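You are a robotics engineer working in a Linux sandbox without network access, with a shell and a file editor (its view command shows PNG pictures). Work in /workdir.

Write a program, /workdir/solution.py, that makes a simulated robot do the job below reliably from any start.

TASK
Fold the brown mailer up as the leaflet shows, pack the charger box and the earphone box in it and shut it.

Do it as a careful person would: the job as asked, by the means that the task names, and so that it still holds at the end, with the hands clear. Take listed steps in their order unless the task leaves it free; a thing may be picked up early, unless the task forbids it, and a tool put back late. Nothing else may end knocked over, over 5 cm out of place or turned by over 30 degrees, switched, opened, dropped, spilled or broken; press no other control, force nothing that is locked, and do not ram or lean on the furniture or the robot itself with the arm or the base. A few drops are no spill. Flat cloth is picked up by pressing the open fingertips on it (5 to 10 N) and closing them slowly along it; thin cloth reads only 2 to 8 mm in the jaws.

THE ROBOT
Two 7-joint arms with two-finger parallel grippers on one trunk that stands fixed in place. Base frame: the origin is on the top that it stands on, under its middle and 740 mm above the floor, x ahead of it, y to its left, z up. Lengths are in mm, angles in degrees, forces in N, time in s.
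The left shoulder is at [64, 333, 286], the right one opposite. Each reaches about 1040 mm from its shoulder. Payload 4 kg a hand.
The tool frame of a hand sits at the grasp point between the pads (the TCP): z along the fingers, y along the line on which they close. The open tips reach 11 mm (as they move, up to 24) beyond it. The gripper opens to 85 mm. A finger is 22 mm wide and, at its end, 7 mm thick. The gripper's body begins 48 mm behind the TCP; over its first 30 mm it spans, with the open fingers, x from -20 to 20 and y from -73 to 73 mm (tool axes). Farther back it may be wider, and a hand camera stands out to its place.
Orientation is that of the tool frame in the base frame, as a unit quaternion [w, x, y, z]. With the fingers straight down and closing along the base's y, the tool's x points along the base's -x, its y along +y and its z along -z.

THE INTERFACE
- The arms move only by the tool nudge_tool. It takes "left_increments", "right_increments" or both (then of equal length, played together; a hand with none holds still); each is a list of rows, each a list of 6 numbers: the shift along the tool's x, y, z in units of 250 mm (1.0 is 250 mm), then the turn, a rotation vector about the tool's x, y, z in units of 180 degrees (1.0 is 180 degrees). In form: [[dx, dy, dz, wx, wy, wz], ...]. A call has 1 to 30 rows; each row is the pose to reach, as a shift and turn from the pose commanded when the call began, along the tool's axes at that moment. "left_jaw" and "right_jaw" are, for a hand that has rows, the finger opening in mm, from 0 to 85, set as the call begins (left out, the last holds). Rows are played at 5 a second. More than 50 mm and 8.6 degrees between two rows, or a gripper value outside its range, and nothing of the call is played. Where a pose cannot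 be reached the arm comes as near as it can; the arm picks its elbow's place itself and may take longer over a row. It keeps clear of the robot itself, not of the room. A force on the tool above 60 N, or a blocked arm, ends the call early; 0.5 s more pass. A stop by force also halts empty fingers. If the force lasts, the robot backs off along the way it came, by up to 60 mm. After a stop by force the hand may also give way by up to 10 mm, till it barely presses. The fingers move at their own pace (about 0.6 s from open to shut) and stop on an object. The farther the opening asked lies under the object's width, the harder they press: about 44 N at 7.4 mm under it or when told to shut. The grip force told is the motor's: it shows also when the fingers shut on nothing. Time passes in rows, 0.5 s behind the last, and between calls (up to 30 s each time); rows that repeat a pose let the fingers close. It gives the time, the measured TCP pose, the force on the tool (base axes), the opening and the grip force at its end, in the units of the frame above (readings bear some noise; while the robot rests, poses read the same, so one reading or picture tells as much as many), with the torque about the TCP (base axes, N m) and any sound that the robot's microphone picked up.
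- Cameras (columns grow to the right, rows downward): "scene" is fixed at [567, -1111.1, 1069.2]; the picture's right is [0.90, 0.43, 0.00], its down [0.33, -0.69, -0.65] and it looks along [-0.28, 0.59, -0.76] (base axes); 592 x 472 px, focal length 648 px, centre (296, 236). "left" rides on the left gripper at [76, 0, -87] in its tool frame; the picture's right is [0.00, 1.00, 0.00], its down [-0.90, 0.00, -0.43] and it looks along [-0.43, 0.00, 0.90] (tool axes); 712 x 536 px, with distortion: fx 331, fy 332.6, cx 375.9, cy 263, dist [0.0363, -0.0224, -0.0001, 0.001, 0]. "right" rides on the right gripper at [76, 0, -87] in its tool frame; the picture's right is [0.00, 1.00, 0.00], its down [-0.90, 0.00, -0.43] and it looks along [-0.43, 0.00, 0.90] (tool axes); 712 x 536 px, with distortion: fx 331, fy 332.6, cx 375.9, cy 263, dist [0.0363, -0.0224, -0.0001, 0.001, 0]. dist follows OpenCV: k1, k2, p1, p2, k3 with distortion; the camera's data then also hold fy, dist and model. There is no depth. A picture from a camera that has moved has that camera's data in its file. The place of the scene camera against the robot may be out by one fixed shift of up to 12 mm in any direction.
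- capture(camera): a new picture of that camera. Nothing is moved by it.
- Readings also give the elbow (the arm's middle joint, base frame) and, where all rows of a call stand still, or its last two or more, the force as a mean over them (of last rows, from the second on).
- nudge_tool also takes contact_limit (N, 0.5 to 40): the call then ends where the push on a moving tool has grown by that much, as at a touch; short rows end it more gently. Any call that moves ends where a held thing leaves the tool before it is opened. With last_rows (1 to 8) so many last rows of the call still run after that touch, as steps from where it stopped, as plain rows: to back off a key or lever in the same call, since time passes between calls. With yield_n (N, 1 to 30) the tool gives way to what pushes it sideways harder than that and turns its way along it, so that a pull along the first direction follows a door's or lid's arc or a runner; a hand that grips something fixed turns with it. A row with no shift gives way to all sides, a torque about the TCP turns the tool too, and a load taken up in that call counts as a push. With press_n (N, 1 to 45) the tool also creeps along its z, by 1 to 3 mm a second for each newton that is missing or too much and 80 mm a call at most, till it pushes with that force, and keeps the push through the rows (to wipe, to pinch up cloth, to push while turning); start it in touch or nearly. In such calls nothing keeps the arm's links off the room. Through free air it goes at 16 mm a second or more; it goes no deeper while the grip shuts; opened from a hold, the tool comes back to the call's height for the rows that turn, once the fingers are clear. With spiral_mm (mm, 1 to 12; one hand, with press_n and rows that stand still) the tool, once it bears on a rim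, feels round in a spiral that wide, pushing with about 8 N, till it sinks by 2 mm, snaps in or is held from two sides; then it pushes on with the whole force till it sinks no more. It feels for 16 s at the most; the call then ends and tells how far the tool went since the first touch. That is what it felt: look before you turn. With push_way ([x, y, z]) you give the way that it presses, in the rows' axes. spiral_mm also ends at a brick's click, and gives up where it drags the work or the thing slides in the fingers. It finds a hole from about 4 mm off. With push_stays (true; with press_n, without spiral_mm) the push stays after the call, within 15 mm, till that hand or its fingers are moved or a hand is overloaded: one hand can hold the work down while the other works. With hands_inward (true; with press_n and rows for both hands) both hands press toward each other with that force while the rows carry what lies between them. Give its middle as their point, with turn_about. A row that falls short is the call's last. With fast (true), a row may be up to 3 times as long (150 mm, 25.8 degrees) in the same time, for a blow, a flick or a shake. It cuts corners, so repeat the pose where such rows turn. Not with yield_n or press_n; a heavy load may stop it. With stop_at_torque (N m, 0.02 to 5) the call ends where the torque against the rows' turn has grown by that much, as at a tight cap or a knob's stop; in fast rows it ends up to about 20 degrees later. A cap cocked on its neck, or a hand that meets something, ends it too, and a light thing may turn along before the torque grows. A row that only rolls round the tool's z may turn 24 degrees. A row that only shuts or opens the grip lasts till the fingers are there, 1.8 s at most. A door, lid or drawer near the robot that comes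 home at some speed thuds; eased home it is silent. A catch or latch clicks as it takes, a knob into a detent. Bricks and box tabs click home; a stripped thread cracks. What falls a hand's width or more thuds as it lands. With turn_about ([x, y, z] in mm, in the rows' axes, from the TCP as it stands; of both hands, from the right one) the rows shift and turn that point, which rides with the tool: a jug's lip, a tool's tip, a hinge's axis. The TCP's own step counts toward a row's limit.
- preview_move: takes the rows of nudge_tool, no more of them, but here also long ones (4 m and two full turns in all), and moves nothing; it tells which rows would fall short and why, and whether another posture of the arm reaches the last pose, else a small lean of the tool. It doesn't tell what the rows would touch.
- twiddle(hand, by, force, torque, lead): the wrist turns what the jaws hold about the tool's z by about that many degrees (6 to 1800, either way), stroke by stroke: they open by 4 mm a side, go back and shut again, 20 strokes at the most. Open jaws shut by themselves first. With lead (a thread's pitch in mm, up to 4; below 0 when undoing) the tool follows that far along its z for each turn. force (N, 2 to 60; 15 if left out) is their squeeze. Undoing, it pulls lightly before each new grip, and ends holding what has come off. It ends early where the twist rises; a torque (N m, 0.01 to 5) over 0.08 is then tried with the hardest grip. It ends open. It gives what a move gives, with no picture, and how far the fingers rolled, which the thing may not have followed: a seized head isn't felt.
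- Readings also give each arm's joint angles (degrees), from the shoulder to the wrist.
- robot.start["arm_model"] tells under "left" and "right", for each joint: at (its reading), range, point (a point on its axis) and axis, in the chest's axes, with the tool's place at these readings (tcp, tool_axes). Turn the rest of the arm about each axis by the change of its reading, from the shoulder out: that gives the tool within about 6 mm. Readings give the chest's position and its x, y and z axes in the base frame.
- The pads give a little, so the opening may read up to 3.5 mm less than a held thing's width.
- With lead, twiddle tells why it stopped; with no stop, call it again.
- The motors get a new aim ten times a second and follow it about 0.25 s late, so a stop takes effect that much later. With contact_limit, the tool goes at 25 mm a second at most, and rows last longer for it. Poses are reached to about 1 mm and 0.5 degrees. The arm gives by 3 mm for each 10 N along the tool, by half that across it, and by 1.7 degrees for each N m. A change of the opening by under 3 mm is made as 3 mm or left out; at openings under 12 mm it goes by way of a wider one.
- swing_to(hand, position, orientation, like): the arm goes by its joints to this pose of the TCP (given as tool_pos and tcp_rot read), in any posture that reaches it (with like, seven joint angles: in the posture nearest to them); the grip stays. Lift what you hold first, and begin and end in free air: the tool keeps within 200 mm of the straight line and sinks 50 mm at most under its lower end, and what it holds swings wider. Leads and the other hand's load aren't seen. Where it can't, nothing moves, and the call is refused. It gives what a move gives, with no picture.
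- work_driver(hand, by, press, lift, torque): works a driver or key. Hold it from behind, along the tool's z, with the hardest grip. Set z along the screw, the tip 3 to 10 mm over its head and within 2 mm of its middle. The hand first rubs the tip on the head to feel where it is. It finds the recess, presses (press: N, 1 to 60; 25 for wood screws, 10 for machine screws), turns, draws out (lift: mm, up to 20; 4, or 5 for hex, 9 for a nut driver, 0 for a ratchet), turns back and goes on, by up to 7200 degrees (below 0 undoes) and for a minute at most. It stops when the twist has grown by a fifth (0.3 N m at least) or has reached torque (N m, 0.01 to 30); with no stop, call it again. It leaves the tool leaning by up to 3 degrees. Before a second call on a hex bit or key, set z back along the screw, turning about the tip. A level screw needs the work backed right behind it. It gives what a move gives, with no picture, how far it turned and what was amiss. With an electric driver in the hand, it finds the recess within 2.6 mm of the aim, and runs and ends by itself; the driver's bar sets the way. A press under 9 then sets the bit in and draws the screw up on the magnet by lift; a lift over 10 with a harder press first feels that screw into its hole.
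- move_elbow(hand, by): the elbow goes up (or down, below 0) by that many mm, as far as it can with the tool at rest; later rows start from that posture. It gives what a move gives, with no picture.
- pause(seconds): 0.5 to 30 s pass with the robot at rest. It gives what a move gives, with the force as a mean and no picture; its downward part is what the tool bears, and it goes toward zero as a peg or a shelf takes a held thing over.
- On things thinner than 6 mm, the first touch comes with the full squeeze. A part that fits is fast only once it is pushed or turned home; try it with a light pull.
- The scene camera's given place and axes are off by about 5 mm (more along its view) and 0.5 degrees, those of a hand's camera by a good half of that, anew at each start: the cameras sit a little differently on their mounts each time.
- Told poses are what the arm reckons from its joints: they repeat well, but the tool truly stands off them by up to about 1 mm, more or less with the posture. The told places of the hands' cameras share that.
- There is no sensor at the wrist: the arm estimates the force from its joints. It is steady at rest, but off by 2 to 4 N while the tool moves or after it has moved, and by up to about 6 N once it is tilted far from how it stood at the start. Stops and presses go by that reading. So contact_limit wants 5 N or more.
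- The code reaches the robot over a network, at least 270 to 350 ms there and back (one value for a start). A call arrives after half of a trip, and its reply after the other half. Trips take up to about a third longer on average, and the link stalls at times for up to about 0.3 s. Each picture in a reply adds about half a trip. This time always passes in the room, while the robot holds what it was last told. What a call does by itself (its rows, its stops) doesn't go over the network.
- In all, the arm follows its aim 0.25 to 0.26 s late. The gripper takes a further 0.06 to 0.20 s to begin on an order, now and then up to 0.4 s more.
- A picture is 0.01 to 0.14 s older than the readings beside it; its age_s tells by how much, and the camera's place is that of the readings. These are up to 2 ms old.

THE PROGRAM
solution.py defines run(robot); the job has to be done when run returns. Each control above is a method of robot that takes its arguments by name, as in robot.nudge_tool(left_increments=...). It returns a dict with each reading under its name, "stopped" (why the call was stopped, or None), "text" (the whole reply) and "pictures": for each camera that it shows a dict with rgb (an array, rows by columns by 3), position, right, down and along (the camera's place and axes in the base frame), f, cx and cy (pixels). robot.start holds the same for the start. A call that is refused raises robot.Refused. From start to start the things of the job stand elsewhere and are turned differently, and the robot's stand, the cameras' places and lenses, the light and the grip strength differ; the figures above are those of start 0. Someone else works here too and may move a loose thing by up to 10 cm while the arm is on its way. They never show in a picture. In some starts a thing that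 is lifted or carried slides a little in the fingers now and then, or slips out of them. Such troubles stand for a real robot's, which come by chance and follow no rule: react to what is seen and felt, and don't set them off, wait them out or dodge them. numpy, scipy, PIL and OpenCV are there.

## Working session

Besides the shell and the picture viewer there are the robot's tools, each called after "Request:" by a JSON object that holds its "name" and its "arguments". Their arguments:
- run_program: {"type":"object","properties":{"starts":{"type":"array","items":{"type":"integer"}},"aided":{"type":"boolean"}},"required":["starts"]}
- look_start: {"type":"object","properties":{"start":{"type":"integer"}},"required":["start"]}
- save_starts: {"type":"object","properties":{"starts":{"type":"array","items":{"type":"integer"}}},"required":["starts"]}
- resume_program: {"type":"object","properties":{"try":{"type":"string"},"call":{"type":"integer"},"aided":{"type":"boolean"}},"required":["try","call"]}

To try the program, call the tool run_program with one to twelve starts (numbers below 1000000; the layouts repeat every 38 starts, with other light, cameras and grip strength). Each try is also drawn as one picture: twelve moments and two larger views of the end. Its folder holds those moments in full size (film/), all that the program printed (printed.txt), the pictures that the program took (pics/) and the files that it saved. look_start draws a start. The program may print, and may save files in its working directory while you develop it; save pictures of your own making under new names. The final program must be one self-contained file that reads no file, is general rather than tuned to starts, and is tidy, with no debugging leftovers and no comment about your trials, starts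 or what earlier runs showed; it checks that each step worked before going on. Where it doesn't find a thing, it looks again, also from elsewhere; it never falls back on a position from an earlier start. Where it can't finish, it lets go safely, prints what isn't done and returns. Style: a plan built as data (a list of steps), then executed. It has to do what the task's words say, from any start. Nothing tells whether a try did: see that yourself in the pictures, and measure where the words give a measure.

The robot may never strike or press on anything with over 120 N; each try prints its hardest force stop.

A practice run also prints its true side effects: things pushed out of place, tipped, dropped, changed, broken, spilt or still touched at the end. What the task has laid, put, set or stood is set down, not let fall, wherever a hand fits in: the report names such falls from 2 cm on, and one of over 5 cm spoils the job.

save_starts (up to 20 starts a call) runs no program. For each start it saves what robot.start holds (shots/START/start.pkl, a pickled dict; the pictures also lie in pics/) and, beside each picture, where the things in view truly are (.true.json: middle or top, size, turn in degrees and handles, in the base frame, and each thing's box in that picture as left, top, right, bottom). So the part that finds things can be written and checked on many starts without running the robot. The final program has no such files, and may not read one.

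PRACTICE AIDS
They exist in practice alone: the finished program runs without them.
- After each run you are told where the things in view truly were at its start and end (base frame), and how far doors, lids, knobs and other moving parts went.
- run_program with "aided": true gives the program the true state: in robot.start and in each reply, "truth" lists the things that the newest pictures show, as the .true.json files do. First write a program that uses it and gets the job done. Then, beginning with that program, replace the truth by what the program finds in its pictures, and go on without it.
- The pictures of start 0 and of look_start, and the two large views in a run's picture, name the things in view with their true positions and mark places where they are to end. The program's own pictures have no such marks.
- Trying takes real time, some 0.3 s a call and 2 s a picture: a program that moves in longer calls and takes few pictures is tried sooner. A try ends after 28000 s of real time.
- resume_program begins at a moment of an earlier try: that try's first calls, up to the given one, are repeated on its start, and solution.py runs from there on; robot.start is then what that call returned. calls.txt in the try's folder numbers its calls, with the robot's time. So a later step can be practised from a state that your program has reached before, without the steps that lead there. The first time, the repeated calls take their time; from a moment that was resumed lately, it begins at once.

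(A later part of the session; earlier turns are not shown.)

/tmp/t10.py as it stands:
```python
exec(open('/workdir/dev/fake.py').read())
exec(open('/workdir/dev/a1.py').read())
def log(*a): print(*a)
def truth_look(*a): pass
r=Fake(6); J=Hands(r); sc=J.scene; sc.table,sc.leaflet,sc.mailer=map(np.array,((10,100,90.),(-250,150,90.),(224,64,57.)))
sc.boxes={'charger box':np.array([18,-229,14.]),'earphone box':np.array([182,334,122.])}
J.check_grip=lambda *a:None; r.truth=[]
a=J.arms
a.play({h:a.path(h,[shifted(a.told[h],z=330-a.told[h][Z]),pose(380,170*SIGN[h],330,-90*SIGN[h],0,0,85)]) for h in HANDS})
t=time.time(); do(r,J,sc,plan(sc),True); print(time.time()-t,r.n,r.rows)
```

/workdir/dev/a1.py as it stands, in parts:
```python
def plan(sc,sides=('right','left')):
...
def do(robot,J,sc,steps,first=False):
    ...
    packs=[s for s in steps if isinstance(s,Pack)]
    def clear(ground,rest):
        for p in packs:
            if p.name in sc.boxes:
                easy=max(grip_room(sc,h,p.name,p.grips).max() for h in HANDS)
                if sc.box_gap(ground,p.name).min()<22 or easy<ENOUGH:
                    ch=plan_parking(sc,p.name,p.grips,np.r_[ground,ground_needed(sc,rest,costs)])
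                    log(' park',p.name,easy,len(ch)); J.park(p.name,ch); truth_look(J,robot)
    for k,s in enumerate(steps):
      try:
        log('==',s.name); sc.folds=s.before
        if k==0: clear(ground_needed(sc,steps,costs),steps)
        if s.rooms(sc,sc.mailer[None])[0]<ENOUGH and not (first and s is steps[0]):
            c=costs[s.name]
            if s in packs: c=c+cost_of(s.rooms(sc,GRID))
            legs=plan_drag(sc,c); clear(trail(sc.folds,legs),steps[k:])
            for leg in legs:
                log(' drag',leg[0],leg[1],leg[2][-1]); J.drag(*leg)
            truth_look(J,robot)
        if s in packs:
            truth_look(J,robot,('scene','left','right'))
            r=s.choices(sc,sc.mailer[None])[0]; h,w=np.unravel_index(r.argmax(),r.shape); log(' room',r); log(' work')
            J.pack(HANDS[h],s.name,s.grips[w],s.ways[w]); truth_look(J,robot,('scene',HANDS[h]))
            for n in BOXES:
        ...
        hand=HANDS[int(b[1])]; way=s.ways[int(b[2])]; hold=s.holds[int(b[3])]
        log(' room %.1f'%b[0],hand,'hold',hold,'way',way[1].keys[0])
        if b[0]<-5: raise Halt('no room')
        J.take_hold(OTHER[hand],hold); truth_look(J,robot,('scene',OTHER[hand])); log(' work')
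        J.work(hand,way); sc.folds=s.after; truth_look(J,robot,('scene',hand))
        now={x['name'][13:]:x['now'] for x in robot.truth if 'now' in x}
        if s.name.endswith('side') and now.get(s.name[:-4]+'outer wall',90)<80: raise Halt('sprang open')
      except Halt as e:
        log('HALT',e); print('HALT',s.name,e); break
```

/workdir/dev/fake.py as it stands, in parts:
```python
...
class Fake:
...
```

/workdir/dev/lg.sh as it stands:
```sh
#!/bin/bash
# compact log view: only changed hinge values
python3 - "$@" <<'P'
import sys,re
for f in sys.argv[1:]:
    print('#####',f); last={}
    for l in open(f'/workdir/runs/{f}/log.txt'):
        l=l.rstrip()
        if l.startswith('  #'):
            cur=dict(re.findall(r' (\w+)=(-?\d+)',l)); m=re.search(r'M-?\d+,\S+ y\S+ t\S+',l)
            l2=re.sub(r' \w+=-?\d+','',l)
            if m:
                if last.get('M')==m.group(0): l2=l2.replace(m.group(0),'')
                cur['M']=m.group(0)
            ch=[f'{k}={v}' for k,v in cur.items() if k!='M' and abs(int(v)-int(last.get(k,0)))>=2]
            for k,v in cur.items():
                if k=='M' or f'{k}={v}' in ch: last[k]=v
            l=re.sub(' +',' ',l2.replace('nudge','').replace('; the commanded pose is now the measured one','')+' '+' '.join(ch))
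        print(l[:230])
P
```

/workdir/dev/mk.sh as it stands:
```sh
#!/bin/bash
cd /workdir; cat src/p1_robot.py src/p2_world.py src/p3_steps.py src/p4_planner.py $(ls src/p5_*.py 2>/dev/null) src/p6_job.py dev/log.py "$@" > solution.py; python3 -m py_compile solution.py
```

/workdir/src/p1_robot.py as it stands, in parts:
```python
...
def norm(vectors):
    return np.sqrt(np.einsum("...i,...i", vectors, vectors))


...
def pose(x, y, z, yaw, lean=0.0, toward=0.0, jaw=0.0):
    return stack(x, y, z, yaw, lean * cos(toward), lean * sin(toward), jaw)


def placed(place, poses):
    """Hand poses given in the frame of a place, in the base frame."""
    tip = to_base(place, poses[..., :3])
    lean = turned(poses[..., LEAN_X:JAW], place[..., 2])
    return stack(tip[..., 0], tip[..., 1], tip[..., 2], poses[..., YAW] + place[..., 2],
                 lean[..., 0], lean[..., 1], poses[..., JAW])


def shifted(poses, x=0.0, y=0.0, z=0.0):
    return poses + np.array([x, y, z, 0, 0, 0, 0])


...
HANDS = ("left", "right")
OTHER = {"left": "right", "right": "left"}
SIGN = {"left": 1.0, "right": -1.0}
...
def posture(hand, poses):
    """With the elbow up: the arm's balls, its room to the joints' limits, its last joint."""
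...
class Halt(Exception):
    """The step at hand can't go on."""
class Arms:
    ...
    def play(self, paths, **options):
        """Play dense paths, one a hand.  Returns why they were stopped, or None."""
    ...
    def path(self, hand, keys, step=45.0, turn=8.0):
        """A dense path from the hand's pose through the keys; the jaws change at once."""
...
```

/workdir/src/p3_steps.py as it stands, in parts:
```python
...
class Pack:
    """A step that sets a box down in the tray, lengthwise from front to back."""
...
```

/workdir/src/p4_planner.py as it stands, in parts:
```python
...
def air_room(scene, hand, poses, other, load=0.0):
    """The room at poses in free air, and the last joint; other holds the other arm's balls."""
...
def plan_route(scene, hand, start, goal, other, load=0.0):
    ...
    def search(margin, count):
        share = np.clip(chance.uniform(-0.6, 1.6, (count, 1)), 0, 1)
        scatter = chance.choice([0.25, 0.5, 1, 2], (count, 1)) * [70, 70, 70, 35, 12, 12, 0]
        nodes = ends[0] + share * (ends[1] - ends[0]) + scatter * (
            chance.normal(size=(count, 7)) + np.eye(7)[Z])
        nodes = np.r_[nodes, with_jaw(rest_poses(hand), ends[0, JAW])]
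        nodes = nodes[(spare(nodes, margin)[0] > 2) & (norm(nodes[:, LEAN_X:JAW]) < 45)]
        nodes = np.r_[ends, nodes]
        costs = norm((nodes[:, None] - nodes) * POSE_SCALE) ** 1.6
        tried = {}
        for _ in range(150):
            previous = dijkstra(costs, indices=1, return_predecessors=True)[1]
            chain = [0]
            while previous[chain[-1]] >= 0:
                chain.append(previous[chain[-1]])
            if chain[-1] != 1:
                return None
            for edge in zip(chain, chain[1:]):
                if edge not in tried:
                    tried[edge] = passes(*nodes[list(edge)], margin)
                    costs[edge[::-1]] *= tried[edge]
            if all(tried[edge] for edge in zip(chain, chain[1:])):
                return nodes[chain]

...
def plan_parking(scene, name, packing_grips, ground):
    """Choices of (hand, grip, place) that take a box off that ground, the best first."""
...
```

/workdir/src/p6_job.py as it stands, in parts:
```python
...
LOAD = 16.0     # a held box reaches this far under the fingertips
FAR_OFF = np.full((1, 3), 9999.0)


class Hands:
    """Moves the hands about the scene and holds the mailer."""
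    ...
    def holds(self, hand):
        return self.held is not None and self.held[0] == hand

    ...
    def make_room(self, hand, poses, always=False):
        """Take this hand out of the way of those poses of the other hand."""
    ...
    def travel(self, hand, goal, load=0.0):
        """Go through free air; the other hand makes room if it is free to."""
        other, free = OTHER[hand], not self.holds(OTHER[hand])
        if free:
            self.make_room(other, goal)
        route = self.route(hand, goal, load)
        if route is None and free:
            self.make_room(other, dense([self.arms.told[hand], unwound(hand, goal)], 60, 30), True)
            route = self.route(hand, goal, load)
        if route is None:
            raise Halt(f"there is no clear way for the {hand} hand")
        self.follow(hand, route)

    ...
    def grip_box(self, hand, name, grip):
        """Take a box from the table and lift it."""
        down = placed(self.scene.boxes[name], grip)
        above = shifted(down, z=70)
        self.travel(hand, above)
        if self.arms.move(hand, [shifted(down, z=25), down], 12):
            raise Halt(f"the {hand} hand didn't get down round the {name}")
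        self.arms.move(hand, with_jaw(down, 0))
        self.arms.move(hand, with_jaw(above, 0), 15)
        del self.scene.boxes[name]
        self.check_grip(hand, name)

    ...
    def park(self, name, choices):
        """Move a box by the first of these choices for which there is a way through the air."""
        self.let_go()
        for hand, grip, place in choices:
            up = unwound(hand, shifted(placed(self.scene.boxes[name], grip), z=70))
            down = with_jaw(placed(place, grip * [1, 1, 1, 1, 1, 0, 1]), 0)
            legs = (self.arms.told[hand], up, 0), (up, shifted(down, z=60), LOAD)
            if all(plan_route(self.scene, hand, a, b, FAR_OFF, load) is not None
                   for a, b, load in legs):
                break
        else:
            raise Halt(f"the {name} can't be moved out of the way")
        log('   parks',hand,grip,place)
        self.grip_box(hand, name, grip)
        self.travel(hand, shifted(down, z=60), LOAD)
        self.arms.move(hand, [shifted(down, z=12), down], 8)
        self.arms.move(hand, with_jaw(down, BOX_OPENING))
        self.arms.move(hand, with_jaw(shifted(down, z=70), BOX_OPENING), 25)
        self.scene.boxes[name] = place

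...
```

```bash
cd /workdir; cat > /tmp/t14.py <<'E'
exec(open('/workdir/dev/fake.py').read())
exec(open('/workdir/dev/a1.py').read())
def log(*a): print(*a)
r=Fake(6); J=Hands(r); sc=J.scene; sc.table,sc.leaflet,sc.mailer=map(np.array,((10,100,90.),(-250,150,90.),(224,64,57.)))
sc.boxes={'charger box':np.array([18,-229,14.]),'earphone box':np.array([182,334,122.])}
J.check_grip=lambda *a:None
a=J.arms
a.play({h:a.path(h,[shifted(a.told[h],z=330-a.told[h][Z]),pose(380,170*SIGN[h],330,-90*SIGN[h],0,0,85)]) for h in HANDS})
costs,ground=pickle.load(open('/tmp/cg6.pkl','rb'))
p=Pack('charger box',24,48)
ch=plan_parking(sc,'charger box',p.grips,ground)
for c in ch: print(c)
_pr=plan_route
def plan_route(scene,hand,start,goal,other,load=0.):
    t=time.time(); r=_pr(scene,hand,start,goal,other,load)
    print(hand,start,goal,air_room(scene,hand,np.array([start,goal]),other,load)[0],r is not None,'%.1f'%(time.time()-t)); return r
J.park('charger box',ch)
E
python3 /tmp/t14.py 2>&1 | cut -c1-220
```

```text
('left', array([-14.,   0.,   5.,   0., -12.,   0.,  74.]), array([  80.,  600., -180.]))
('left', array([-14.,   0.,   5.,   0., -12.,   0.,  74.]), array([ 80., 600.,   0.]))
('left', array([-14.,   0.,   5., 180., -12.,   0.,  74.]), array([  80.,  600., -180.]))
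('left', array([-14.,   0.,   5., 180., -12.,   0.,  74.]), array([ 80., 600.,   0.]))
('left', array([27.,  0.,  5.,  0., 36.,  0., 74.]), array([ 80., 600.,  90.]))
('left', array([27.,  0.,  5.,  0., 36.,  0., 74.]), array([ 80., 600.,   0.]))
('left', array([ 27.,   0.,   5., 180.,  36.,   0.,  74.]), array([280., 680., 150.]))
('left', array([ 27.,   0.,   5., 180.,  36.,   0.,  74.]), array([280., 680., -30.]))
('right', array([27.,  0.,  8.,  0., 36., 10., 74.]), array([  80., -520., -150.]))
('right', array([27.,  0.,  8.,  0., 36., 10., 74.]), array([  80., -520., -120.]))
('right', array([14.,  0.,  8.,  0., 36., 10., 74.]), array([  80., -520., -150.]))
('right', array([14.,  0.,  8.,  0., 36., 10., 74.]), array([  80., -520., -120.]))
('right', array([ 27.,   0.,   8., 180.,  36.,  10.,  74.]), array([160., 480., -60.]))
('right', array([ 14.,   0.,   8., 180.,  36.,  10.,  74.]), array([160., 480., -60.]))
left [380. 170. 330. -90.  -0.   0.  85.] [   4.4 -232.4   75.    14.   -11.6   -2.9   74. ] [62.4 -3.9] True 0.3
left [   4.4 -232.4   75.    14.   -11.6   -2.9   74. ] [  94.  600.   65. -180.   12.    0.    0.] [-3.9 45. ] True 1.3
   parks left [-14.   0.   5.   0. -12.   0.  74.] [  80.  600. -180.]
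left [380. 170. 330. -90.  -0.   0.  85.] [   4.4 -232.4   75.    14.   -11.6   -2.9   74. ] [62.4 -3.9] False 3.9
right [ 380. -170.  330.   90.    0.    0.   85.] [ 417.1 -200.   300.   100.     0.     0.    85. ] [62.4 72.1] True 0.0
left [380. 170. 330. -90.  -0.   0.  85.] [   4.4 -232.4   75.    14.   -11.6   -2.9   74. ] [62.4 -3.9] False 4.1
Traceback (most recent call last):
  File "/tmp/t14.py", line 17, in <module>
    J.park('charger box',ch)
    ~~~~~~^^^^^^^^^^^^^^^^^^
  File "<string>", line 204, in park
  File "<string>", line 179, in grip_box
  File "<string>", line 58, in travel
Halt: there is no clear way for the left hand
```

```bash
cd /workdir; python3 - <<'E'
s=open('src/p6_job.py').read()
a=s.index('        other, free = OTHER[hand], not self.holds(OTHER[hand])')
b=s.index('        if route is None:\n            raise Halt(f"there is no clear way')
s=s[:a]+'''        if not self.holds(OTHER[hand]):
            wanted = plan_route(self.scene, hand, self.arms.told[hand], goal, FAR_OFF, load)
            self.make_room(OTHER[hand], goal if wanted is None else wanted)
        route = self.route(hand, goal, load)
'''+s[b:]
open('src/p6_job.py','w').write(s)
E
python3 /tmp/t14.py 2>&1 | tail -8| cut -c1-220;  time python3 /tmp/t10.py 2>&1 | cut -c1-200
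```

```text
Traceback (most recent call last):
  File "/tmp/t14.py", line 17, in <module>
    J.park('charger box',ch)
    ~~~~~~^^^^^^^^^^^^^^^^^^
  File "<string>", line 201, in park
  File "<string>", line 176, in grip_box
  File "<string>", line 55, in travel
Halt: there is no clear way for the left hand
== front wall
 park charger box -16.187910682001956 14
   parks left [-14.   0.   5.   0. -12.   0.  74.] [  80.  600. -180.]
HALT there is no clear way for the left hand
HALT front wall there is no clear way for the left hand
97.63452792167664 4 116
real	1m38.143s
user	1m32.299s
sys	0m5.180s
```

```bash
cd /workdir; python3 /tmp/t14.py 2>&1 | grep -v "^(" | cut -c1-220; cat >> /tmp/t14.py <<'E'
E
sed -i 's/^J.park.*/try: J.park("charger box",ch)\nexcept Halt: pass\nup=unwound("left",shifted(placed(sc.boxes["charger box"],ch[0][1]),z=70))\nw=_pr(sc,"left",a.told["left"],up,FAR_OFF)\nprint(w); print(mutual_gap(posture("left",w)[0],J.body("right")), a.told["right"])/' /tmp/t14.py; python3 /tmp/t14.py 2>&1 | grep -v "^(" | tail -32 | cut -c1-220
```

```text
left [380. 170. 330. -90.  -0.   0.  85.] [   4.4 -232.4   75.    14.   -11.6   -2.9   74. ] [62.4 -3.9] True 0.3
left [   4.4 -232.4   75.    14.   -11.6   -2.9   74. ] [  94.  600.   65. -180.   12.    0.    0.] [-3.9 45. ] True 1.2
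   parks left [-14.   0.   5.   0. -12.   0.  74.] [  80.  600. -180.]
left [380. 170. 330. -90.  -0.   0.  85.] [   4.4 -232.4   75.    14.   -11.6   -2.9   74. ] [62.4 -3.9] True 0.2
right [ 380. -170.  330.   90.    0.    0.   85.] [ 417.1 -200.   300.   100.     0.     0.    85. ] [62.4 72.1] True 0.0
left [380. 170. 330. -90.  -0.   0.  85.] [   4.4 -232.4   75.    14.   -11.6   -2.9   74. ] [62.4 -3.9] False 3.6
Traceback (most recent call last):
  File "/tmp/t14.py", line 17, in <module>
    J.park('charger box',ch)
    ~~~~~~^^^^^^^^^^^^^^^^^^
  File "<string>", line 201, in park
  File "<string>", line 176, in grip_box
  File "<string>", line 55, in travel
Halt: there is no clear way for the left hand
[[ 353.   145.5  311.   -91.2    2.6   -1.3   74. ]
 [ 326.1  121.   292.   -92.3    5.1   -2.6   74. ]
 [ 299.1   96.5  273.   -93.5    7.7   -3.9   74. ]
 [ 272.2   72.   253.9  -94.6   10.2   -5.2   74. ]
 [ 245.2   47.4  234.9  -95.8   12.8   -6.5   74. ]
 [ 218.2   22.9  215.9  -96.9   15.4   -7.8   74. ]
 [ 191.3   -1.6  196.9  -98.1   17.9   -9.1   74. ]
 [ 164.3  -26.1  177.9  -99.2   20.5  -10.4   74. ]
 [ 137.4  -50.6  158.9 -100.4   23.   -11.7   74. ]
 [ 110.4  -75.1  139.9 -101.5   25.6  -13.    74. ]
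 [  83.5  -99.6  120.8 -102.7   28.1  -14.3   74. ]
 [  79.3 -104.1  120.2  -95.1   26.1  -14.5   74. ]
 [  75.1 -108.6  119.5  -87.5   24.1  -14.7   74. ]
 [  70.9 -113.1  118.9  -79.9   22.   -15.    74. ]
 [  66.8 -117.6  118.2  -72.3   20.   -15.2   74. ]
 [  62.6 -122.1  117.6  -64.7   17.9  -15.4   74. ]
 [  58.4 -126.6  116.9  -57.1   15.9  -15.6   74. ]
 [  54.3 -131.1  116.3  -49.5   13.8  -15.8   74. ]
 [  50.1 -135.6  115.6  -41.9   11.8  -16.    74. ]
 [  45.9 -140.1  114.9  -34.3    9.7  -16.2   74. ]
 [  41.7 -144.6  114.3  -26.7    7.7  -16.4   74. ]
 [  37.6 -149.1  113.6  -19.1    5.6  -16.6   74. ]
 [  33.4 -153.6  113.   -11.5    3.6  -16.9   74. ]
 [  29.2 -158.1  112.3   -3.9    1.5  -17.1   74. ]
 [  25.1 -162.6  111.7    3.7   -0.5  -17.3   74. ]
 [  20.9 -167.1  111.    11.3   -2.6  -17.5   74. ]
 [  16.7 -171.6  110.4   18.9   -4.6  -17.7   74. ]
 [  12.5 -176.1  109.7   26.5   -6.7  -17.9   74. ]
 [   9.8 -194.9   98.1   22.4   -8.3  -12.9   74. ]
 [   7.1 -213.6   86.6   18.2  -10.    -7.9   74. ]
 [   4.4 -232.4   75.    14.   -11.6   -2.9   74. ]]
[144.  126.  112.6  96.8  92.4  84.5  60.4  46.7  47.5  62.9  63.4  77.2  81.6  66.5  51.7  37.4  23.8  11.1  -0.3  -9.8 -16.8 -20.6 -20.7 -17.1 -10.3  -0.9   9.6  17.6  29.3  41.7  54.8] [ 417.1 -200.   300.   100.    -
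```

```bash
cd /workdir; python3 - <<'E'
s=open('src/p6_job.py').read()
s=s.replace('''FAR_OFF = np.full((1, 3), 9999.0)
''','''ASIDE = {hand: posture(hand, pose(150, 700 * SIGN[hand], 300, 0))[0] for hand in HANDS}
''')
s=s.replace('goal, FAR_OFF, load)','goal, ASIDE[OTHER[hand]], load)').replace('a, b, FAR_OFF, load)','a, b, ASIDE[OTHER[hand]], load)')
open('src/p6_job.py','w').write(s)
s=open('src/p4_planner.py').read()
s=s.replace('for _ in range(150):','for _ in range(300):')
open('src/p4_planner.py','w').write(s)
E
sed -i 's/FAR_OFF/ASIDE["right"]/' /tmp/t14.py;  python3 /tmp/t14.py 2>&1 | grep -v "^(" | head -22 | cut -c1-220
```

```text
left [380. 170. 330. -90.  -0.   0.  85.] [   4.4 -232.4   75.    14.   -11.6   -2.9   74. ] [62.4 -3.9] True 2.8
left [   4.4 -232.4   75.    14.   -11.6   -2.9   74. ] [  94.  600.   65. -180.   12.    0.    0.] [-3.9 45. ] True 0.9
   parks left [-14.   0.   5.   0. -12.   0.  74.] [  80.  600. -180.]
left [380. 170. 330. -90.  -0.   0.  85.] [   4.4 -232.4   75.    14.   -11.6   -2.9   74. ] [62.4 -3.9] True 2.9
right [ 380. -170.  330.   90.    0.    0.   85.] [ 341.9 -227.4  400.   100.     0.     0.    85. ] [62.4 37.7] True 0.0
left [380. 170. 330. -90.  -0.   0.  85.] [   4.4 -232.4   75.    14.   -11.6   -2.9   74. ] [62.4 -3.9] True 4.1
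left [   4.4 -232.4   75.    14.   -11.6   -2.9    0. ] [  94.  600.   65. -180.   12.    0.    0.] [-3.9 45. ] True 0.9
right [ 341.9 -227.4  400.   100.    -0.    -0.    85. ] [ 341.9 -227.4  400.   100.     0.     0.    85. ] [31. 31.] True 0.0
left [   4.4 -232.4   75.    14.   -11.6   -2.9    0. ] [  94.  600.   65. -180.   12.    0.    0.] [-3.9 45. ] True 0.9
[[ 94. 600.  75. 180.  12.   0.  74.]]
[515.8] [ 341.9 -227.4  400.   100.    -0.    -0.    85. ]
```

```bash
cd /workdir; cat > /tmp/t15.py <<'E'
exec(open('/workdir/dev/fake.py').read())
exec(open('/workdir/dev/a1.py').read())
def log(*a): print(*a)
def truth_look(*a): pass
r=Fake(6); J=Hands(r); sc=J.scene; sc.table,sc.leaflet,sc.mailer=map(np.array,((10,100,90.),(-250,150,90.),(279,-37,-164.)))
sc.boxes={'charger box':np.array([18,-229,14.]),'earphone box':np.array([182,334,122.])}
J.check_grip=lambda *a:None; r.truth=[]
a=J.arms
a.play({h:a.path(h,[shifted(a.told[h],z=330-a.told[h][Z]),pose(380,170*SIGN[h],330,-90*SIGN[h],0,0,85)]) for h in HANDS})
t=time.time(); do(r,J,sc,plan(sc)[4:]); print(time.time()-t,r.n,r.rows)
E
time python3 /tmp/t15.py 2>&1 | cut -c1-200
```

```text
== right back ear
 park charger box -16.187910682001956 10
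   parks left [-14.   0.   5.   0. -12.   0.  74.] [280. 520. -60.]
 park earphone box -46.70215834542523 21
   parks left [-14.   0.   5. 180. -36.   0.  74.] [ 80. 560.   0.]
 drag left [  0.  -56.5  26.    0.    0.    0.   34. ] [240. -80. -15.]
 room 26.9 right hold [-52.  -56.5  26.  180.  -12.   -0.   34. ] way [138.  108.4  16.  -25.   38.    0.    0. ]
 work
== right front ear
 room 42.7 right hold [-52.  -56.5  26.  180.  -12.   -0.   34. ] way [ 138. -109.   27.  315.   18.    0.    0.]
 work
== right side
 room 15.0 right hold [-52.  -56.5  26.  180.  -24.   -0.   34. ] way [120.  47. 128. -90.  28.   0.   0.]
 work
== left back ear
 drag right [  0.  -56.5  26.    0.   24.    0.   34. ] [ 280. -240.   90.]
 room 29.1 right hold [ 52.  -56.5  26.    0.   12.    0.   34. ] way [-138.  105.   16.  180.  -45.    0.    0.]
 work
== left front ear
 room 38.2 right hold [ 52.  -56.5  26.    0.   12.    0.   34. ] way [-138.  -106.3   27.   135.     0.   -18.     0. ]
 work
== left side
 room 29.6 right hold [ 52.  -56.5  26.    0.   24.    0.   34. ] way [-120.   47.  128.  -90.  -28.    0.    0.]
 work
== left wing
 room 40.1 right hold [ 52.  -56.5  26.    0.   24.    0.   34. ] way [-135.9  105.   116.   180.   -38.     0.     0. ]
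 work
== right wing
 room 20.2 left hold [  0.  -56.5  26.  180.  -24.   -0.   34. ] way [135.9 105.  116.    0.   30.    0.    0. ]
 work
== charger box
 room [[ 11.3   1.4  19.9]
 [-60.9 -49.9 -78. ]]
 work
 room box earphone box [800. 200.   0.] -90.0
== earphone box
 drag right [  0.  -56.5  26.    0.   24.    0.   34. ] [ 280. -240.  120.]
 room [[  32.    41.    19.2]
 [-181.3 -184.6 -180.9]]
 work
== shut
 room 28.8 left hold [-62.   69.6  42.   90.  -34.6  20.    0. ] way [-62.   34.8 208.8 180.   20.    0.    0. ]
 work
   short -0.0
78.00673604011536 192 1554
real	1m18.378s
user	1m15.445s
sys	0m3.079s
```

```bash
cd /workdir; dev/mk.sh dev/a0.py dev/a1.py dev/a2.py; cat dev/a2.py
```

```text
def run(robot):
    robot,J,sc,a=resume(robot,6)
    do(robot,J,sc,plan(sc)[4:])
    J.let_go(); robot.capture(camera='scene'); a.wait(3)
```

Request:
{"name": "resume_program", "arguments": {"try": "028_start6", "call": 91, "aided": true}}

```text
start 6: the program ran to its end; ended at 349 s after 29 calls; force stops 0; side effects: none; picture: runs/036_start6/film.png
truly, at the start (base frame, mm): brown mailer middle [224.0, 64.0, 2.0], turned 57.0 degrees; charger box middle [18.0, -229.0, 10.0], turned 14.0 degrees; brown mailer inside top [221.0, 67.0, 3.0], turned 57.0 degrees; earphone box middle [182.0, 334.0, 9.0], turned 122.0 degrees; brown mailer right inner wall middle [332.0, 231.0, 2.0], turned to 0.0 degrees (shut 90.0, open 0.0); brown mailer right wall top middle [314.0, 203.0, 2.0], turned to 0.0 degrees (shut 90.0, open 0.0); brown mailer right outer wall middle [295.0, 173.0, 2.0], turned to -0.0 degrees (shut 90.0, open 0.0); brown mailer front wall middle [297.0, 17.0, 2.0], turned to 0.0 degrees (shut 90.0, open 0.0); brown mailer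 right front ear middle [362.0, 118.0, 2.0], turned to -0.0 degrees (shut 90.0, open 0.0); brown mailer right back ear middle [216.0, 212.0, 2.0], turned to 0.0 degrees (shut 90.0, open 0.0); brown mailer left front ear middle [231.0, -83.0, 2.0], turned to -0.0 degrees (shut 90.0, open 0.0); brown mailer left outer wall middle [153.0, -45.0, 2.0], turned to -0.0 degrees (shut 90.0, open 0.0); brown mailer right lid wing middle [137.0, 252.0, 2.0], turned to 0.0 degrees (shut 90.0, open 0.0); brown mailer left wall top middle [134.0, -74.0, 2.0], turned to 0.0 degrees (shut 90.0, open 0.0); brown mailer back wall middle [150.0, 112.0, 2.0], turned to -0.0 degrees (shut 90.0, open 0.0); brown mailer left inner wall middle [115.0, -103.0, 2.0], turned to 0.0 degrees (shut 90.0, open 0.0)
truly, at the end (base frame, mm): brown mailer middle [279.0, -37.0, 2.0], turned -164.0 degrees; charger box middle [278.0, 561.0, 10.0], turned -30.0 degrees; brown mailer inside top [280.0, -41.0, 3.0], turned -164.0 degrees; earphone box middle [251.0, 400.0, 9.0], turned 122.0 degrees; brown mailer tuck flap middle [290.0, -75.0, 195.0], turned to 43.0 degrees (shut 90.0, open 0.0); brown mailer lid middle [295.0, -93.0, 119.0], turned to 1.2 degrees (shut 90.0, open 0.0); brown mailer right lid wing middle [189.0, -123.0, 120.0], turned to 0.3 degrees (shut 90.0, open 0.0); brown mailer left lid wing middle [401.0, -63.0, 120.0], turned to 0.1 degrees (shut 90.0, open 0.0); brown mailer back wall middle [295.0, -92.0, 33.0], turned to 88.5 degrees (shut 90.0, open 0.0); brown mailer right back ear middle [181.0, -130.0, 32.0], turned to -13.3 degrees (shut 90.0, open 0.0); brown mailer left back ear middle [411.0, -65.0, 32.0], turned to -13.3 degrees (shut 90.0, open 0.0); brown mailer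 front wall middle [263.0, 19.0, 33.0], turned to 86.8 degrees (shut 90.0, open 0.0); brown mailer right outer wall middle [154.0, -72.0, 2.0], turned to 0.1 degrees (shut 90.0, open 0.0); brown mailer right front ear middle [147.0, -9.0, 31.0], turned to -11.9 degrees (shut 90.0, open 0.0); brown mailer right wall top middle [120.0, -82.0, 2.0], turned to -0.7 degrees (shut 90.0, open 0.0); brown mailer right inner wall middle [87.0, -91.0, 2.0], turned to 0.7 degrees (shut 90.0, open 0.0)
truly, parts that move: brown mailer right inner wall turns from 90 (shut) to 0 (open) degrees: 0 at the start, 0 to 0.8 on the way, 0.7 at the end; brown mailer right wall top turns from 90 (shut) to 0 (open) degrees: 0 at the start, -0.7 to 0 on the way, -0.7 at the end; brown mailer right outer wall turns from 90 (shut) to 0 (open) degrees: -0 at the start, -0 to 0.1 on the way, 0.1 at the end; brown mailer front wall turns from 90 (shut) to 0 (open) degrees: 0 at the start, 0 to 86.8 on the way, 86.8 at the end; brown mailer right front ear turns from 90 (shut) to 0 (open) degrees: -0 at the start, -11.9 to -0 on the way, -11.9 at the end; brown mailer right back ear turns from 90 (shut) to 0 (open) degrees: 0 at the start, -13.3 to 0 on the way, -13.3 at the end; brown mailer left front ear turns from 90 (shut) to 0 (open) degrees: -0 at the start, -11.9 to -0 on the way, -11.9 at the end; brown mailer left outer wall turns from 90 (shut) to 0 (open) degrees: -0 at the start, -0 to -0 on the way, 0 at the end
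HALT right back ear the left hand doesn't hold the earphone box
```

```bash
cd /workdir; dev/lg.sh 036_start6; ls runs/036_start6/pics runs/036_start6/film
```

```text
##### 036_start6
 #1 252s L6 g61.6 l[2 3 -1] r[0 0 -1] M279,-37,2 y-164 t0 stopped in row 4 (left hand): the held thing left the tool B=88 F=86 Lbe=-13 Rbe=-13 Rfe=-11 T=43
 #2 253s L4 g61.6 l[0 1 -2] r[0 0 -1] 
== right back ear
 park charger box -51.17518407586689 6
   parks left [-27.   0.   5. 180.   0.   0.  74.] [280. 560. -30.]
 #6 287s R7 g0.0 l[1 1 -2] r[-1 0 -1] 
 #7 293s L19 g74.8 l[0 2 1] r[-1 0 -1] 
 #8 297s L15 g74.8 l[0 3 0] r[-1 0 -1] 
 #9 299s move_ l[0 2 0] r[-1 0 -1] left hand out of reach, approached as far as the arm can: row 1 
 #10 301s L7 g74.8 l[0 1 0] r[-1 0 -1] left hand out of reach, approached as far as the arm can: row 7 (row 7: the arm would meet the other arm; short by 9.0 mm and 0.0 degrees) 
 #11 304s L1 g51.9 l[0 2 1] r[-1 0 -1] lag[-0. 0.2 -1.5] 
 #12 306s L5 g51.9 l[-1 2 -2] r[-1 0 -1] lag[ 1.8 -1. -0.3] 
 #13 307s R1 g0.0 l[-1 2 -2] r[-1 0 -1] 
 #14 312s L19 g51.9 l[1 1 -1] r[-1 0 -1] 
 #15 316s L19 g51.9 l[0 1 -2] r[-1 0 -1] 
 #16 319s L8 g51.9 l[-1 0 -2] r[-1 0 -1] lag[-1.5 0.4 -1.9] 
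 #17 322s move_ l[0 1 -1] r[-1 0 -1] left hand out of reach, approached as far as the arm can: row 1 
 #18 324s L9 g51.9 l[0 1 2] r[-1 0 -1] 
 #19 326s L1 g73.9 l[1 2 0] r[-1 0 -1] 
 #20 327s L3 g73.9 l[0 0 -1] r[-1 0 -1] 
 park earphone box -46.70215834542523 21
   parks left [-14.   0.   5. 180. -36.   0.  74.] [280. 360.  90.]
 #22 334s L20 g73.9 l[0 3 0] r[-1 0 -1] Lfe=-11
 #23 337s L9 g73.9 l[-1 1 0] r[-1 0 0] 
 #24 339s move_ l[-1 1 0] r[-1 0 -1] left hand out of reach, approached as far as the arm can: row 1 
 #25 341s L7 g73.9 l[-2 2 1] r[-1 0 -1] 
 #26 343s L1 g0.0 l[-2 1 7] r[-1 0 -1] 
 #27 345s L5 g0.0 l[-1 2 -1] r[-1 0 -1] 
HALT the left hand doesn't hold the earphone box
runs/036_start6/film:
00_250s.png
01_254s.png
02_254s.png
03_287s.png
04_304s.png
05_304s.png
06_322s.png
07_322s.png
08_328s.png
09_345s.png
10_345s.png
11_349s.png

runs/036_start6/pics:
119_right.json
119_right.png
122_scene.json
122_scene.png
123_left.json
123_left.png
124_right.json
124_right.png
143_scene.json
143_scene.png
150_scene.json
150_scene.png
```

View /workdir/runs/036_start6/film.png

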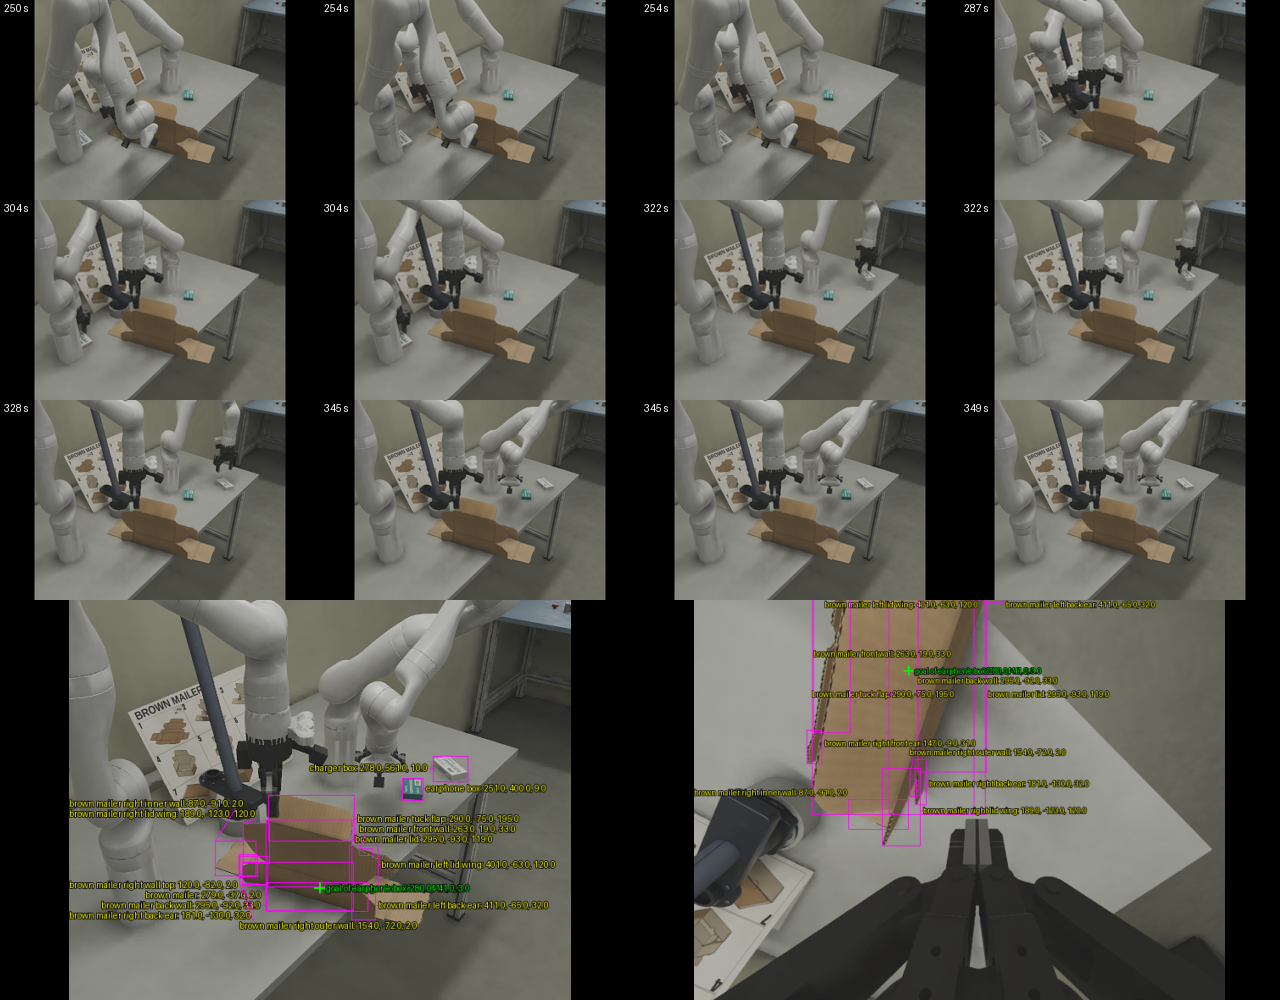

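```bash
cd /workdir; python3 - <<'E'
s=open('src/p6_job.py').read()
s=s.replace('''        down = placed(self.scene.boxes[name], grip)
        above = shifted(down, z=70)
        self.travel(hand, above)
        if self.arms''','''        expected = self.scene.boxes[name]
        self.travel(hand, shifted(placed(expected, grip), z=70))
        self.look_at_box(hand, name)
        if norm(self.scene.boxes[name] - expected) > 15:
            raise Halt(f"the {name} has been moved")
        down = placed(self.scene.boxes[name], grip)
        above = shifted(down, z=70)
        if self.arms''')
s=s.replace("[shifted(down, z=25), down], 12):\n            raise Halt(f\"the {hand} hand didn't get down","[above, shifted(down, z=25), down], 12):\n            raise Halt(f\"the {hand} hand didn't get down")
open('src/p6_job.py','w').write(s)
s=open('dev/a1.py').read()
s=s.replace('''    for k,s in enumerate(steps):
      try:''','''    J.look_at_box=lambda h,n: truth_look(J,robot,('scene',h))
    k=0; tries=0
    while k<len(steps):
      s=steps[k]; k+=1
      try:''')
s=s.replace("if k==0: clear","if k==1: clear").replace("steps[k:]","steps[k-1:]")
s=s.replace("log('HALT',e); print('HALT',s.name,e); break","""log('HALT',e); print('HALT',s.name,e)
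        if 'moved' not in str(e) or tries>3: break
        tries+=1; k-=1""")
open('dev/a1.py','w').write(s)
E
dev/mk.sh dev/a0.py dev/a1.py dev/a2.py
```

```text
(no output)
```

Request:
{"name": "resume_program", "arguments": {"try": "028_start6", "call": 91, "aided": true}}

```text
start 6: the program ran to its end; ended at 352 s after 33 calls; force stops 0; side effects: none; picture: runs/037_start6/film.png
truly, at the start (base frame, mm): brown mailer middle [224.0, 64.0, 2.0], turned 57.0 degrees; charger box middle [18.0, -229.0, 10.0], turned 14.0 degrees; brown mailer inside top [221.0, 67.0, 3.0], turned 57.0 degrees; earphone box middle [182.0, 334.0, 9.0], turned 122.0 degrees; brown mailer right inner wall middle [332.0, 231.0, 2.0], turned to 0.0 degrees (shut 90.0, open 0.0); brown mailer right wall top middle [314.0, 203.0, 2.0], turned to 0.0 degrees (shut 90.0, open 0.0); brown mailer right outer wall middle [295.0, 173.0, 2.0], turned to -0.0 degrees (shut 90.0, open 0.0); brown mailer front wall middle [297.0, 17.0, 2.0], turned to 0.0 degrees (shut 90.0, open 0.0); brown mailer right front ear middle [362.0, 118.0, 2.0], turned to -0.0 degrees (shut 90.0, open 0.0); brown mailer right back ear middle [216.0, 212.0, 2.0], turned to 0.0 degrees (shut 90.0, open 0.0); brown mailer left front ear middle [231.0, -83.0, 2.0], turned to -0.0 degrees (shut 90.0, open 0.0); brown mailer left outer wall middle [153.0, -45.0, 2.0], turned to -0.0 degrees (shut 90.0, open 0.0); brown mailer right lid wing middle [137.0, 252.0, 2.0], turned to 0.0 degrees (shut 90.0, open 0.0); brown mailer left wall top middle [134.0, -74.0, 2.0], turned to 0.0 degrees (shut 90.0, open 0.0); brown mailer back wall middle [150.0, 112.0, 2.0], turned to -0.0 degrees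 (shut 90.0, open 0.0); brown mailer left inner wall middle [115.0, -103.0, 2.0], turned to 0.0 degrees (shut 90.0, open 0.0)
truly, at the end (base frame, mm): brown mailer middle [279.0, -37.0, 2.0], turned -164.0 degrees; charger box middle [280.0, 561.0, 10.0], turned -30.0 degrees; earphone box middle [251.0, 400.0, 9.0], turned 122.0 degrees; brown mailer tuck flap middle [290.0, -75.0, 195.0], turned to 43.0 degrees (shut 90.0, open 0.0); brown mailer lid middle [295.0, -93.0, 119.0], turned to 1.2 degrees (shut 90.0, open 0.0); brown mailer right lid wing middle [189.0, -123.0, 120.0], turned to 0.3 degrees (shut 90.0, open 0.0); brown mailer left lid wing middle [401.0, -63.0, 120.0], turned to 0.1 degrees (shut 90.0, open 0.0); brown mailer back wall middle [295.0, -92.0, 33.0], turned to 88.6 degrees (shut 90.0, open 0.0); brown mailer right back ear middle [181.0, -130.0, 32.0], turned to -13.3 degrees (shut 90.0, open 0.0); brown mailer left back ear middle [411.0, -65.0, 32.0], turned to -13.3 degrees (shut 90.0, open 0.0); brown mailer front wall middle [263.0, 19.0, 33.0], turned to 86.8 degrees (shut 90.0, open 0.0); brown mailer right outer wall middle [154.0, -72.0, 2.0], turned to 0.1 degrees (shut 90.0, open 0.0); brown mailer right front ear middle [147.0, -8.0, 31.0], turned to -11.9 degrees (shut 90.0, open 0.0); brown mailer right wall top middle [120.0, -82.0, 2.0], turned to -0.7 degrees (shut 90.0, open 0.0); brown mailer right inner wall middle [87.0, -91.0, 2.0], turned to 0.7 degrees (shut 90.0, open 0.0); brown mailer left front ear middle [377.0, 56.0, 31.0], turned to -11.9 degrees (shut 90.0, open 0.0)
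truly, parts that move: brown mailer right inner wall turns from 90 (shut) to 0 (open) degrees: 0 at the start, 0 to 0.8 on the way, 0.7 at the end; brown mailer right wall top turns from 90 (shut) to 0 (open) degrees: 0 at the start, -0.7 to 0 on the way, -0.7 at the end; brown mailer right outer wall turns from 90 (shut) to 0 (open) degrees: -0 at the start, -0 to 0.1 on the way, 0.1 at the end; brown mailer front wall turns from 90 (shut) to 0 (open) degrees: 0 at the start, 0 to 86.8 on the way, 86.8 at the end; brown mailer right front ear turns from 90 (shut) to 0 (open) degrees: -0 at the start, -11.9 to -0 on the way, -11.9 at the end; brown mailer right back ear turns from 90 (shut) to 0 (open) degrees: 0 at the start, -13.3 to 0 on the way, -13.3 at the end; brown mailer left front ear turns from 90 (shut) to 0 (open) degrees: -0 at the start, -11.9 to -0 on the way, -11.9 at the end; brown mailer left outer wall turns from 90 (shut) to 0 (open) degrees: -0 at the start, -0 to -0 on the way, 0 at the end
HALT right back ear the left hand doesn't hold the earphone box
```

```bash
cd /workdir; dev/lg.sh 037_start6 | tail -16; ls runs/037_start6/pics; for f in runs/037_start6/pics/*.true.json; do echo $f; python3 -c "
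import json,sys
print([(t['name'],t.get('centre')) for t in json.load(open('$f'))['things'] if 'box' in t['name']])"; done 2>/dev/null | tail -12; python3 - <<'E'
import glob,json
for f in sorted(glob.glob('/workdir/shots/6/pics/*.true.json')):
    print([t for t in json.load(open(f))['things'] if 'box' in t['name']])
E
grep -n "earphone" runs/028_start6/*.txt | head
```

```text
 #16 314s L19 g51.9 l[0 0 -2] r[0 0 0] 
 #17 318s L19 g51.9 l[-1 1 -2] r[0 0 0] 
 #18 321s L8 g51.9 l[0 1 0] r[0 0 0] lag[ 2.5 -0. -0. ] 
 #19 324s move_ l[2 3 -2] r[0 0 0] left hand out of reach, approached as far as the arm can: row 1 
 #20 326s L8 g51.9 l[1 1 1] r[0 0 0] lag[-1.3 0.7 -1.1] 
 #21 328s L1 g73.9 l[0 1 0] r[0 0 0] 
 #22 329s L3 g73.9 l[0 1 -2] r[0 0 0] 
 park earphone box -46.70215834542523 21
   parks left [-14.   0.   5. 180. -36.   0.  74.] [280. 360.  90.]
 #24 336s L20 g73.9 l[-1 1 1] r[0 0 0] Lfe=-11
 #25 339s L9 g73.9 l[0 2 -1] r[0 0 0] 
 #26 341s move_ l[-1 3 -1] r[0 0 0] left hand out of reach, approached as far as the arm can: row 1 
 #29 344s L8 g73.9 l[-1 2 0] r[0 0 0] 
 #30 346s L1 g0.0 l[-1 2 2] r[0 0 0] lag[-1.2 0.2 -1. ] 
 #31 347s L5 g0.0 l[-1 2 0] r[0 0 0] 
HALT the left hand doesn't hold the earphone box
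119_right.json
119_right.png
122_scene.json
122_scene.png
123_left.json
123_left.png
124_right.json
124_right.png
130_scene.json
130_scene.png
131_left.json
131_left.png
144_scene.json
144_scene.png
148_scene.json
148_scene.png
149_left.json
149_left.png
153_scene.json
153_scene.png
runs/037_start6/pics/*.true.json
[{'name': 'charger box', 'centre': [18.0, -229.0, 10.0], 'size': [98.0, 52.0, 20.0], 'yaw': 14.0, 'tilt': 0, 'foot_top_z': [0.0, 20.0]}, {'name': 'earphone box', 'centre': [182.0, 334.0, 9.0], 'size': [78.0, 50.0, 18.0], 'yaw': 122.0, 'tilt': 0, 'foot_top_z': [0.0, 18.0]}]
[{'name': 'charger box', 'centre': [18.0, -229.0, 10.0], 'size': [98.0, 52.0, 20.0], 'yaw': 14.0, 'tilt': 0, 'foot_top_z': [0.0, 20.0]}, {'name': 'earphone box', 'centre': [182.0, 334.0, 9.0], 'size': [78.0, 50.0, 18.0], 'yaw': 122.0, 'tilt': 0, 'foot_top_z': [0.0, 18.0], 'box': [679, -34, 762, 22]}]
[{'name': 'charger box', 'centre': [18.0, -229.0, 10.0], 'size': [98.0, 52.0, 20.0], 'yaw': 14.0, 'tilt': 0, 'foot_top_z': [0.0, 20.0], 'box': [103, 303, 149, 343]}, {'name': 'earphone box', 'centre': [182.0, 334.0, 9.0], 'size': [78.0, 50.0, 18.0], 'yaw': 122.0, 'tilt': 0, 'foot_top_z': [0.0, 18.0], 'box': [352, 212, 375, 238]}]
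```

```bash
cd /workdir; python3 - <<'E'
from PIL import Image
a=[Image.open(f'runs/037_start6/pics/{n}.png').convert('RGB') for n in('144_scene','148_scene','149_left','153_scene')]
W=Image.new('RGB',(1304,1008))
W.paste(a[0],(0,0));W.paste(a[1],(592,0));W.paste(a[2],(592,472));W.paste(a[3],(0,472)); W.save('/tmp/v.png')
E
tail -12 runs/037_start6/calls.txt | cut -c1-200
```

```text
113 329.0 s nudge_tool
114 329.3 s capture
115 336.2 s nudge_tool
116 338.9 s nudge_tool
117 340.6 s move_elbow
118 340.9 s capture
119 341.4 s capture
120 344.0 s nudge_tool
121 345.6 s nudge_tool
122 347.4 s nudge_tool
123 347.8 s capture
124 351.7 s pause
```

View /tmp/v.png

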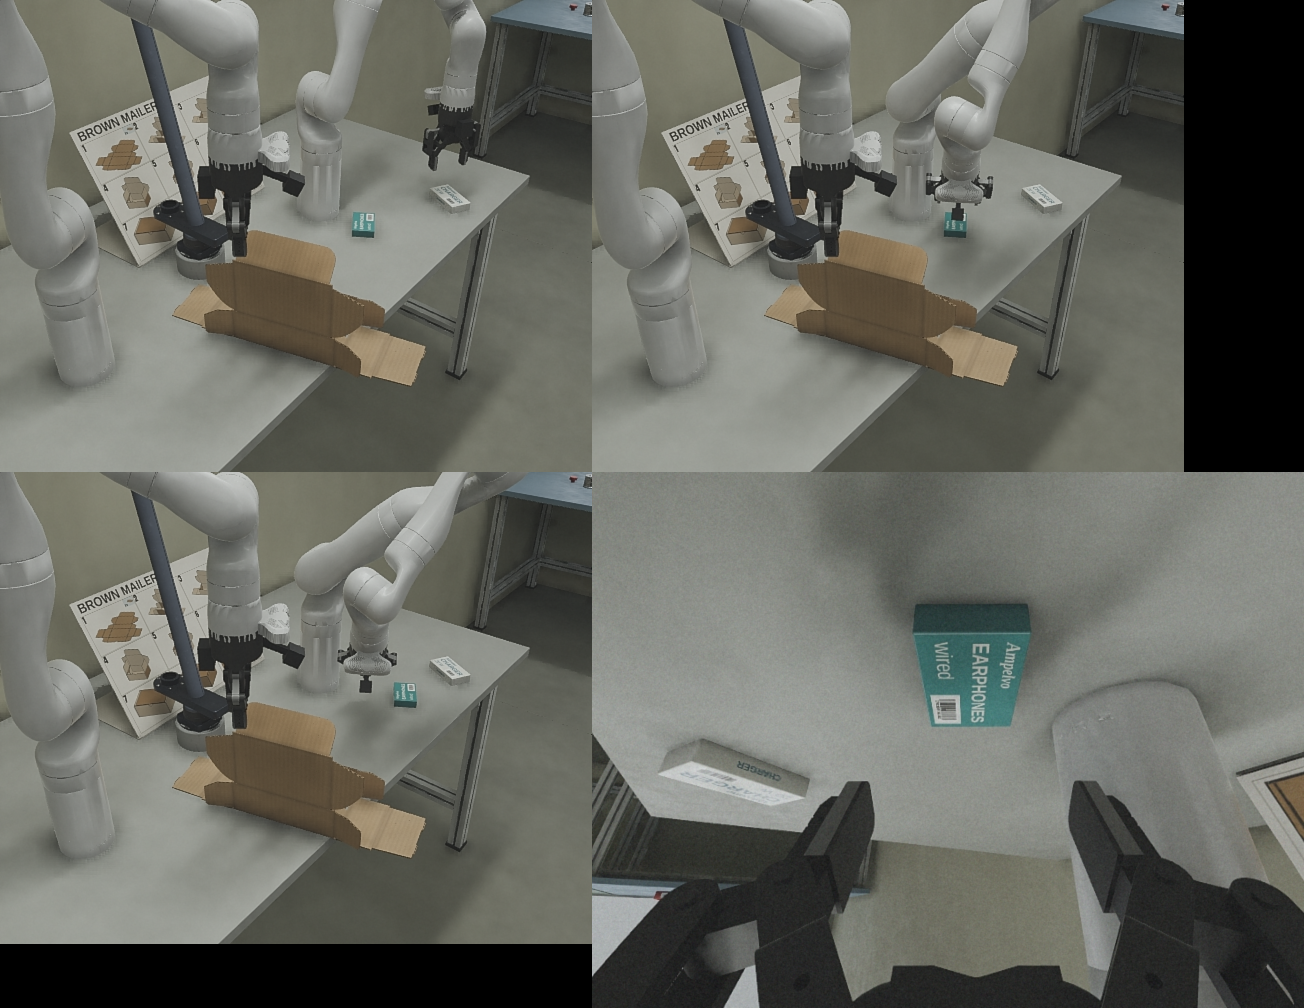

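```bash
cd /workdir; python3 - <<'E'
s=open('dev/a1.py').read()
s=s.replace("""        if 'moved' not in str(e) or tries>3: break
        tries+=1; k-=1""","""        if not('moved' in str(e) or "doesn't hold" in str(e)) or tries>3: break
        tries+=1; k-=1; truth_look(J,robot,('scene','left','right'))""")
open('dev/a1.py','w').write(s)
E
dev/mk.sh dev/a0.py dev/a1.py dev/a2.py
```

```text
(no output)
```

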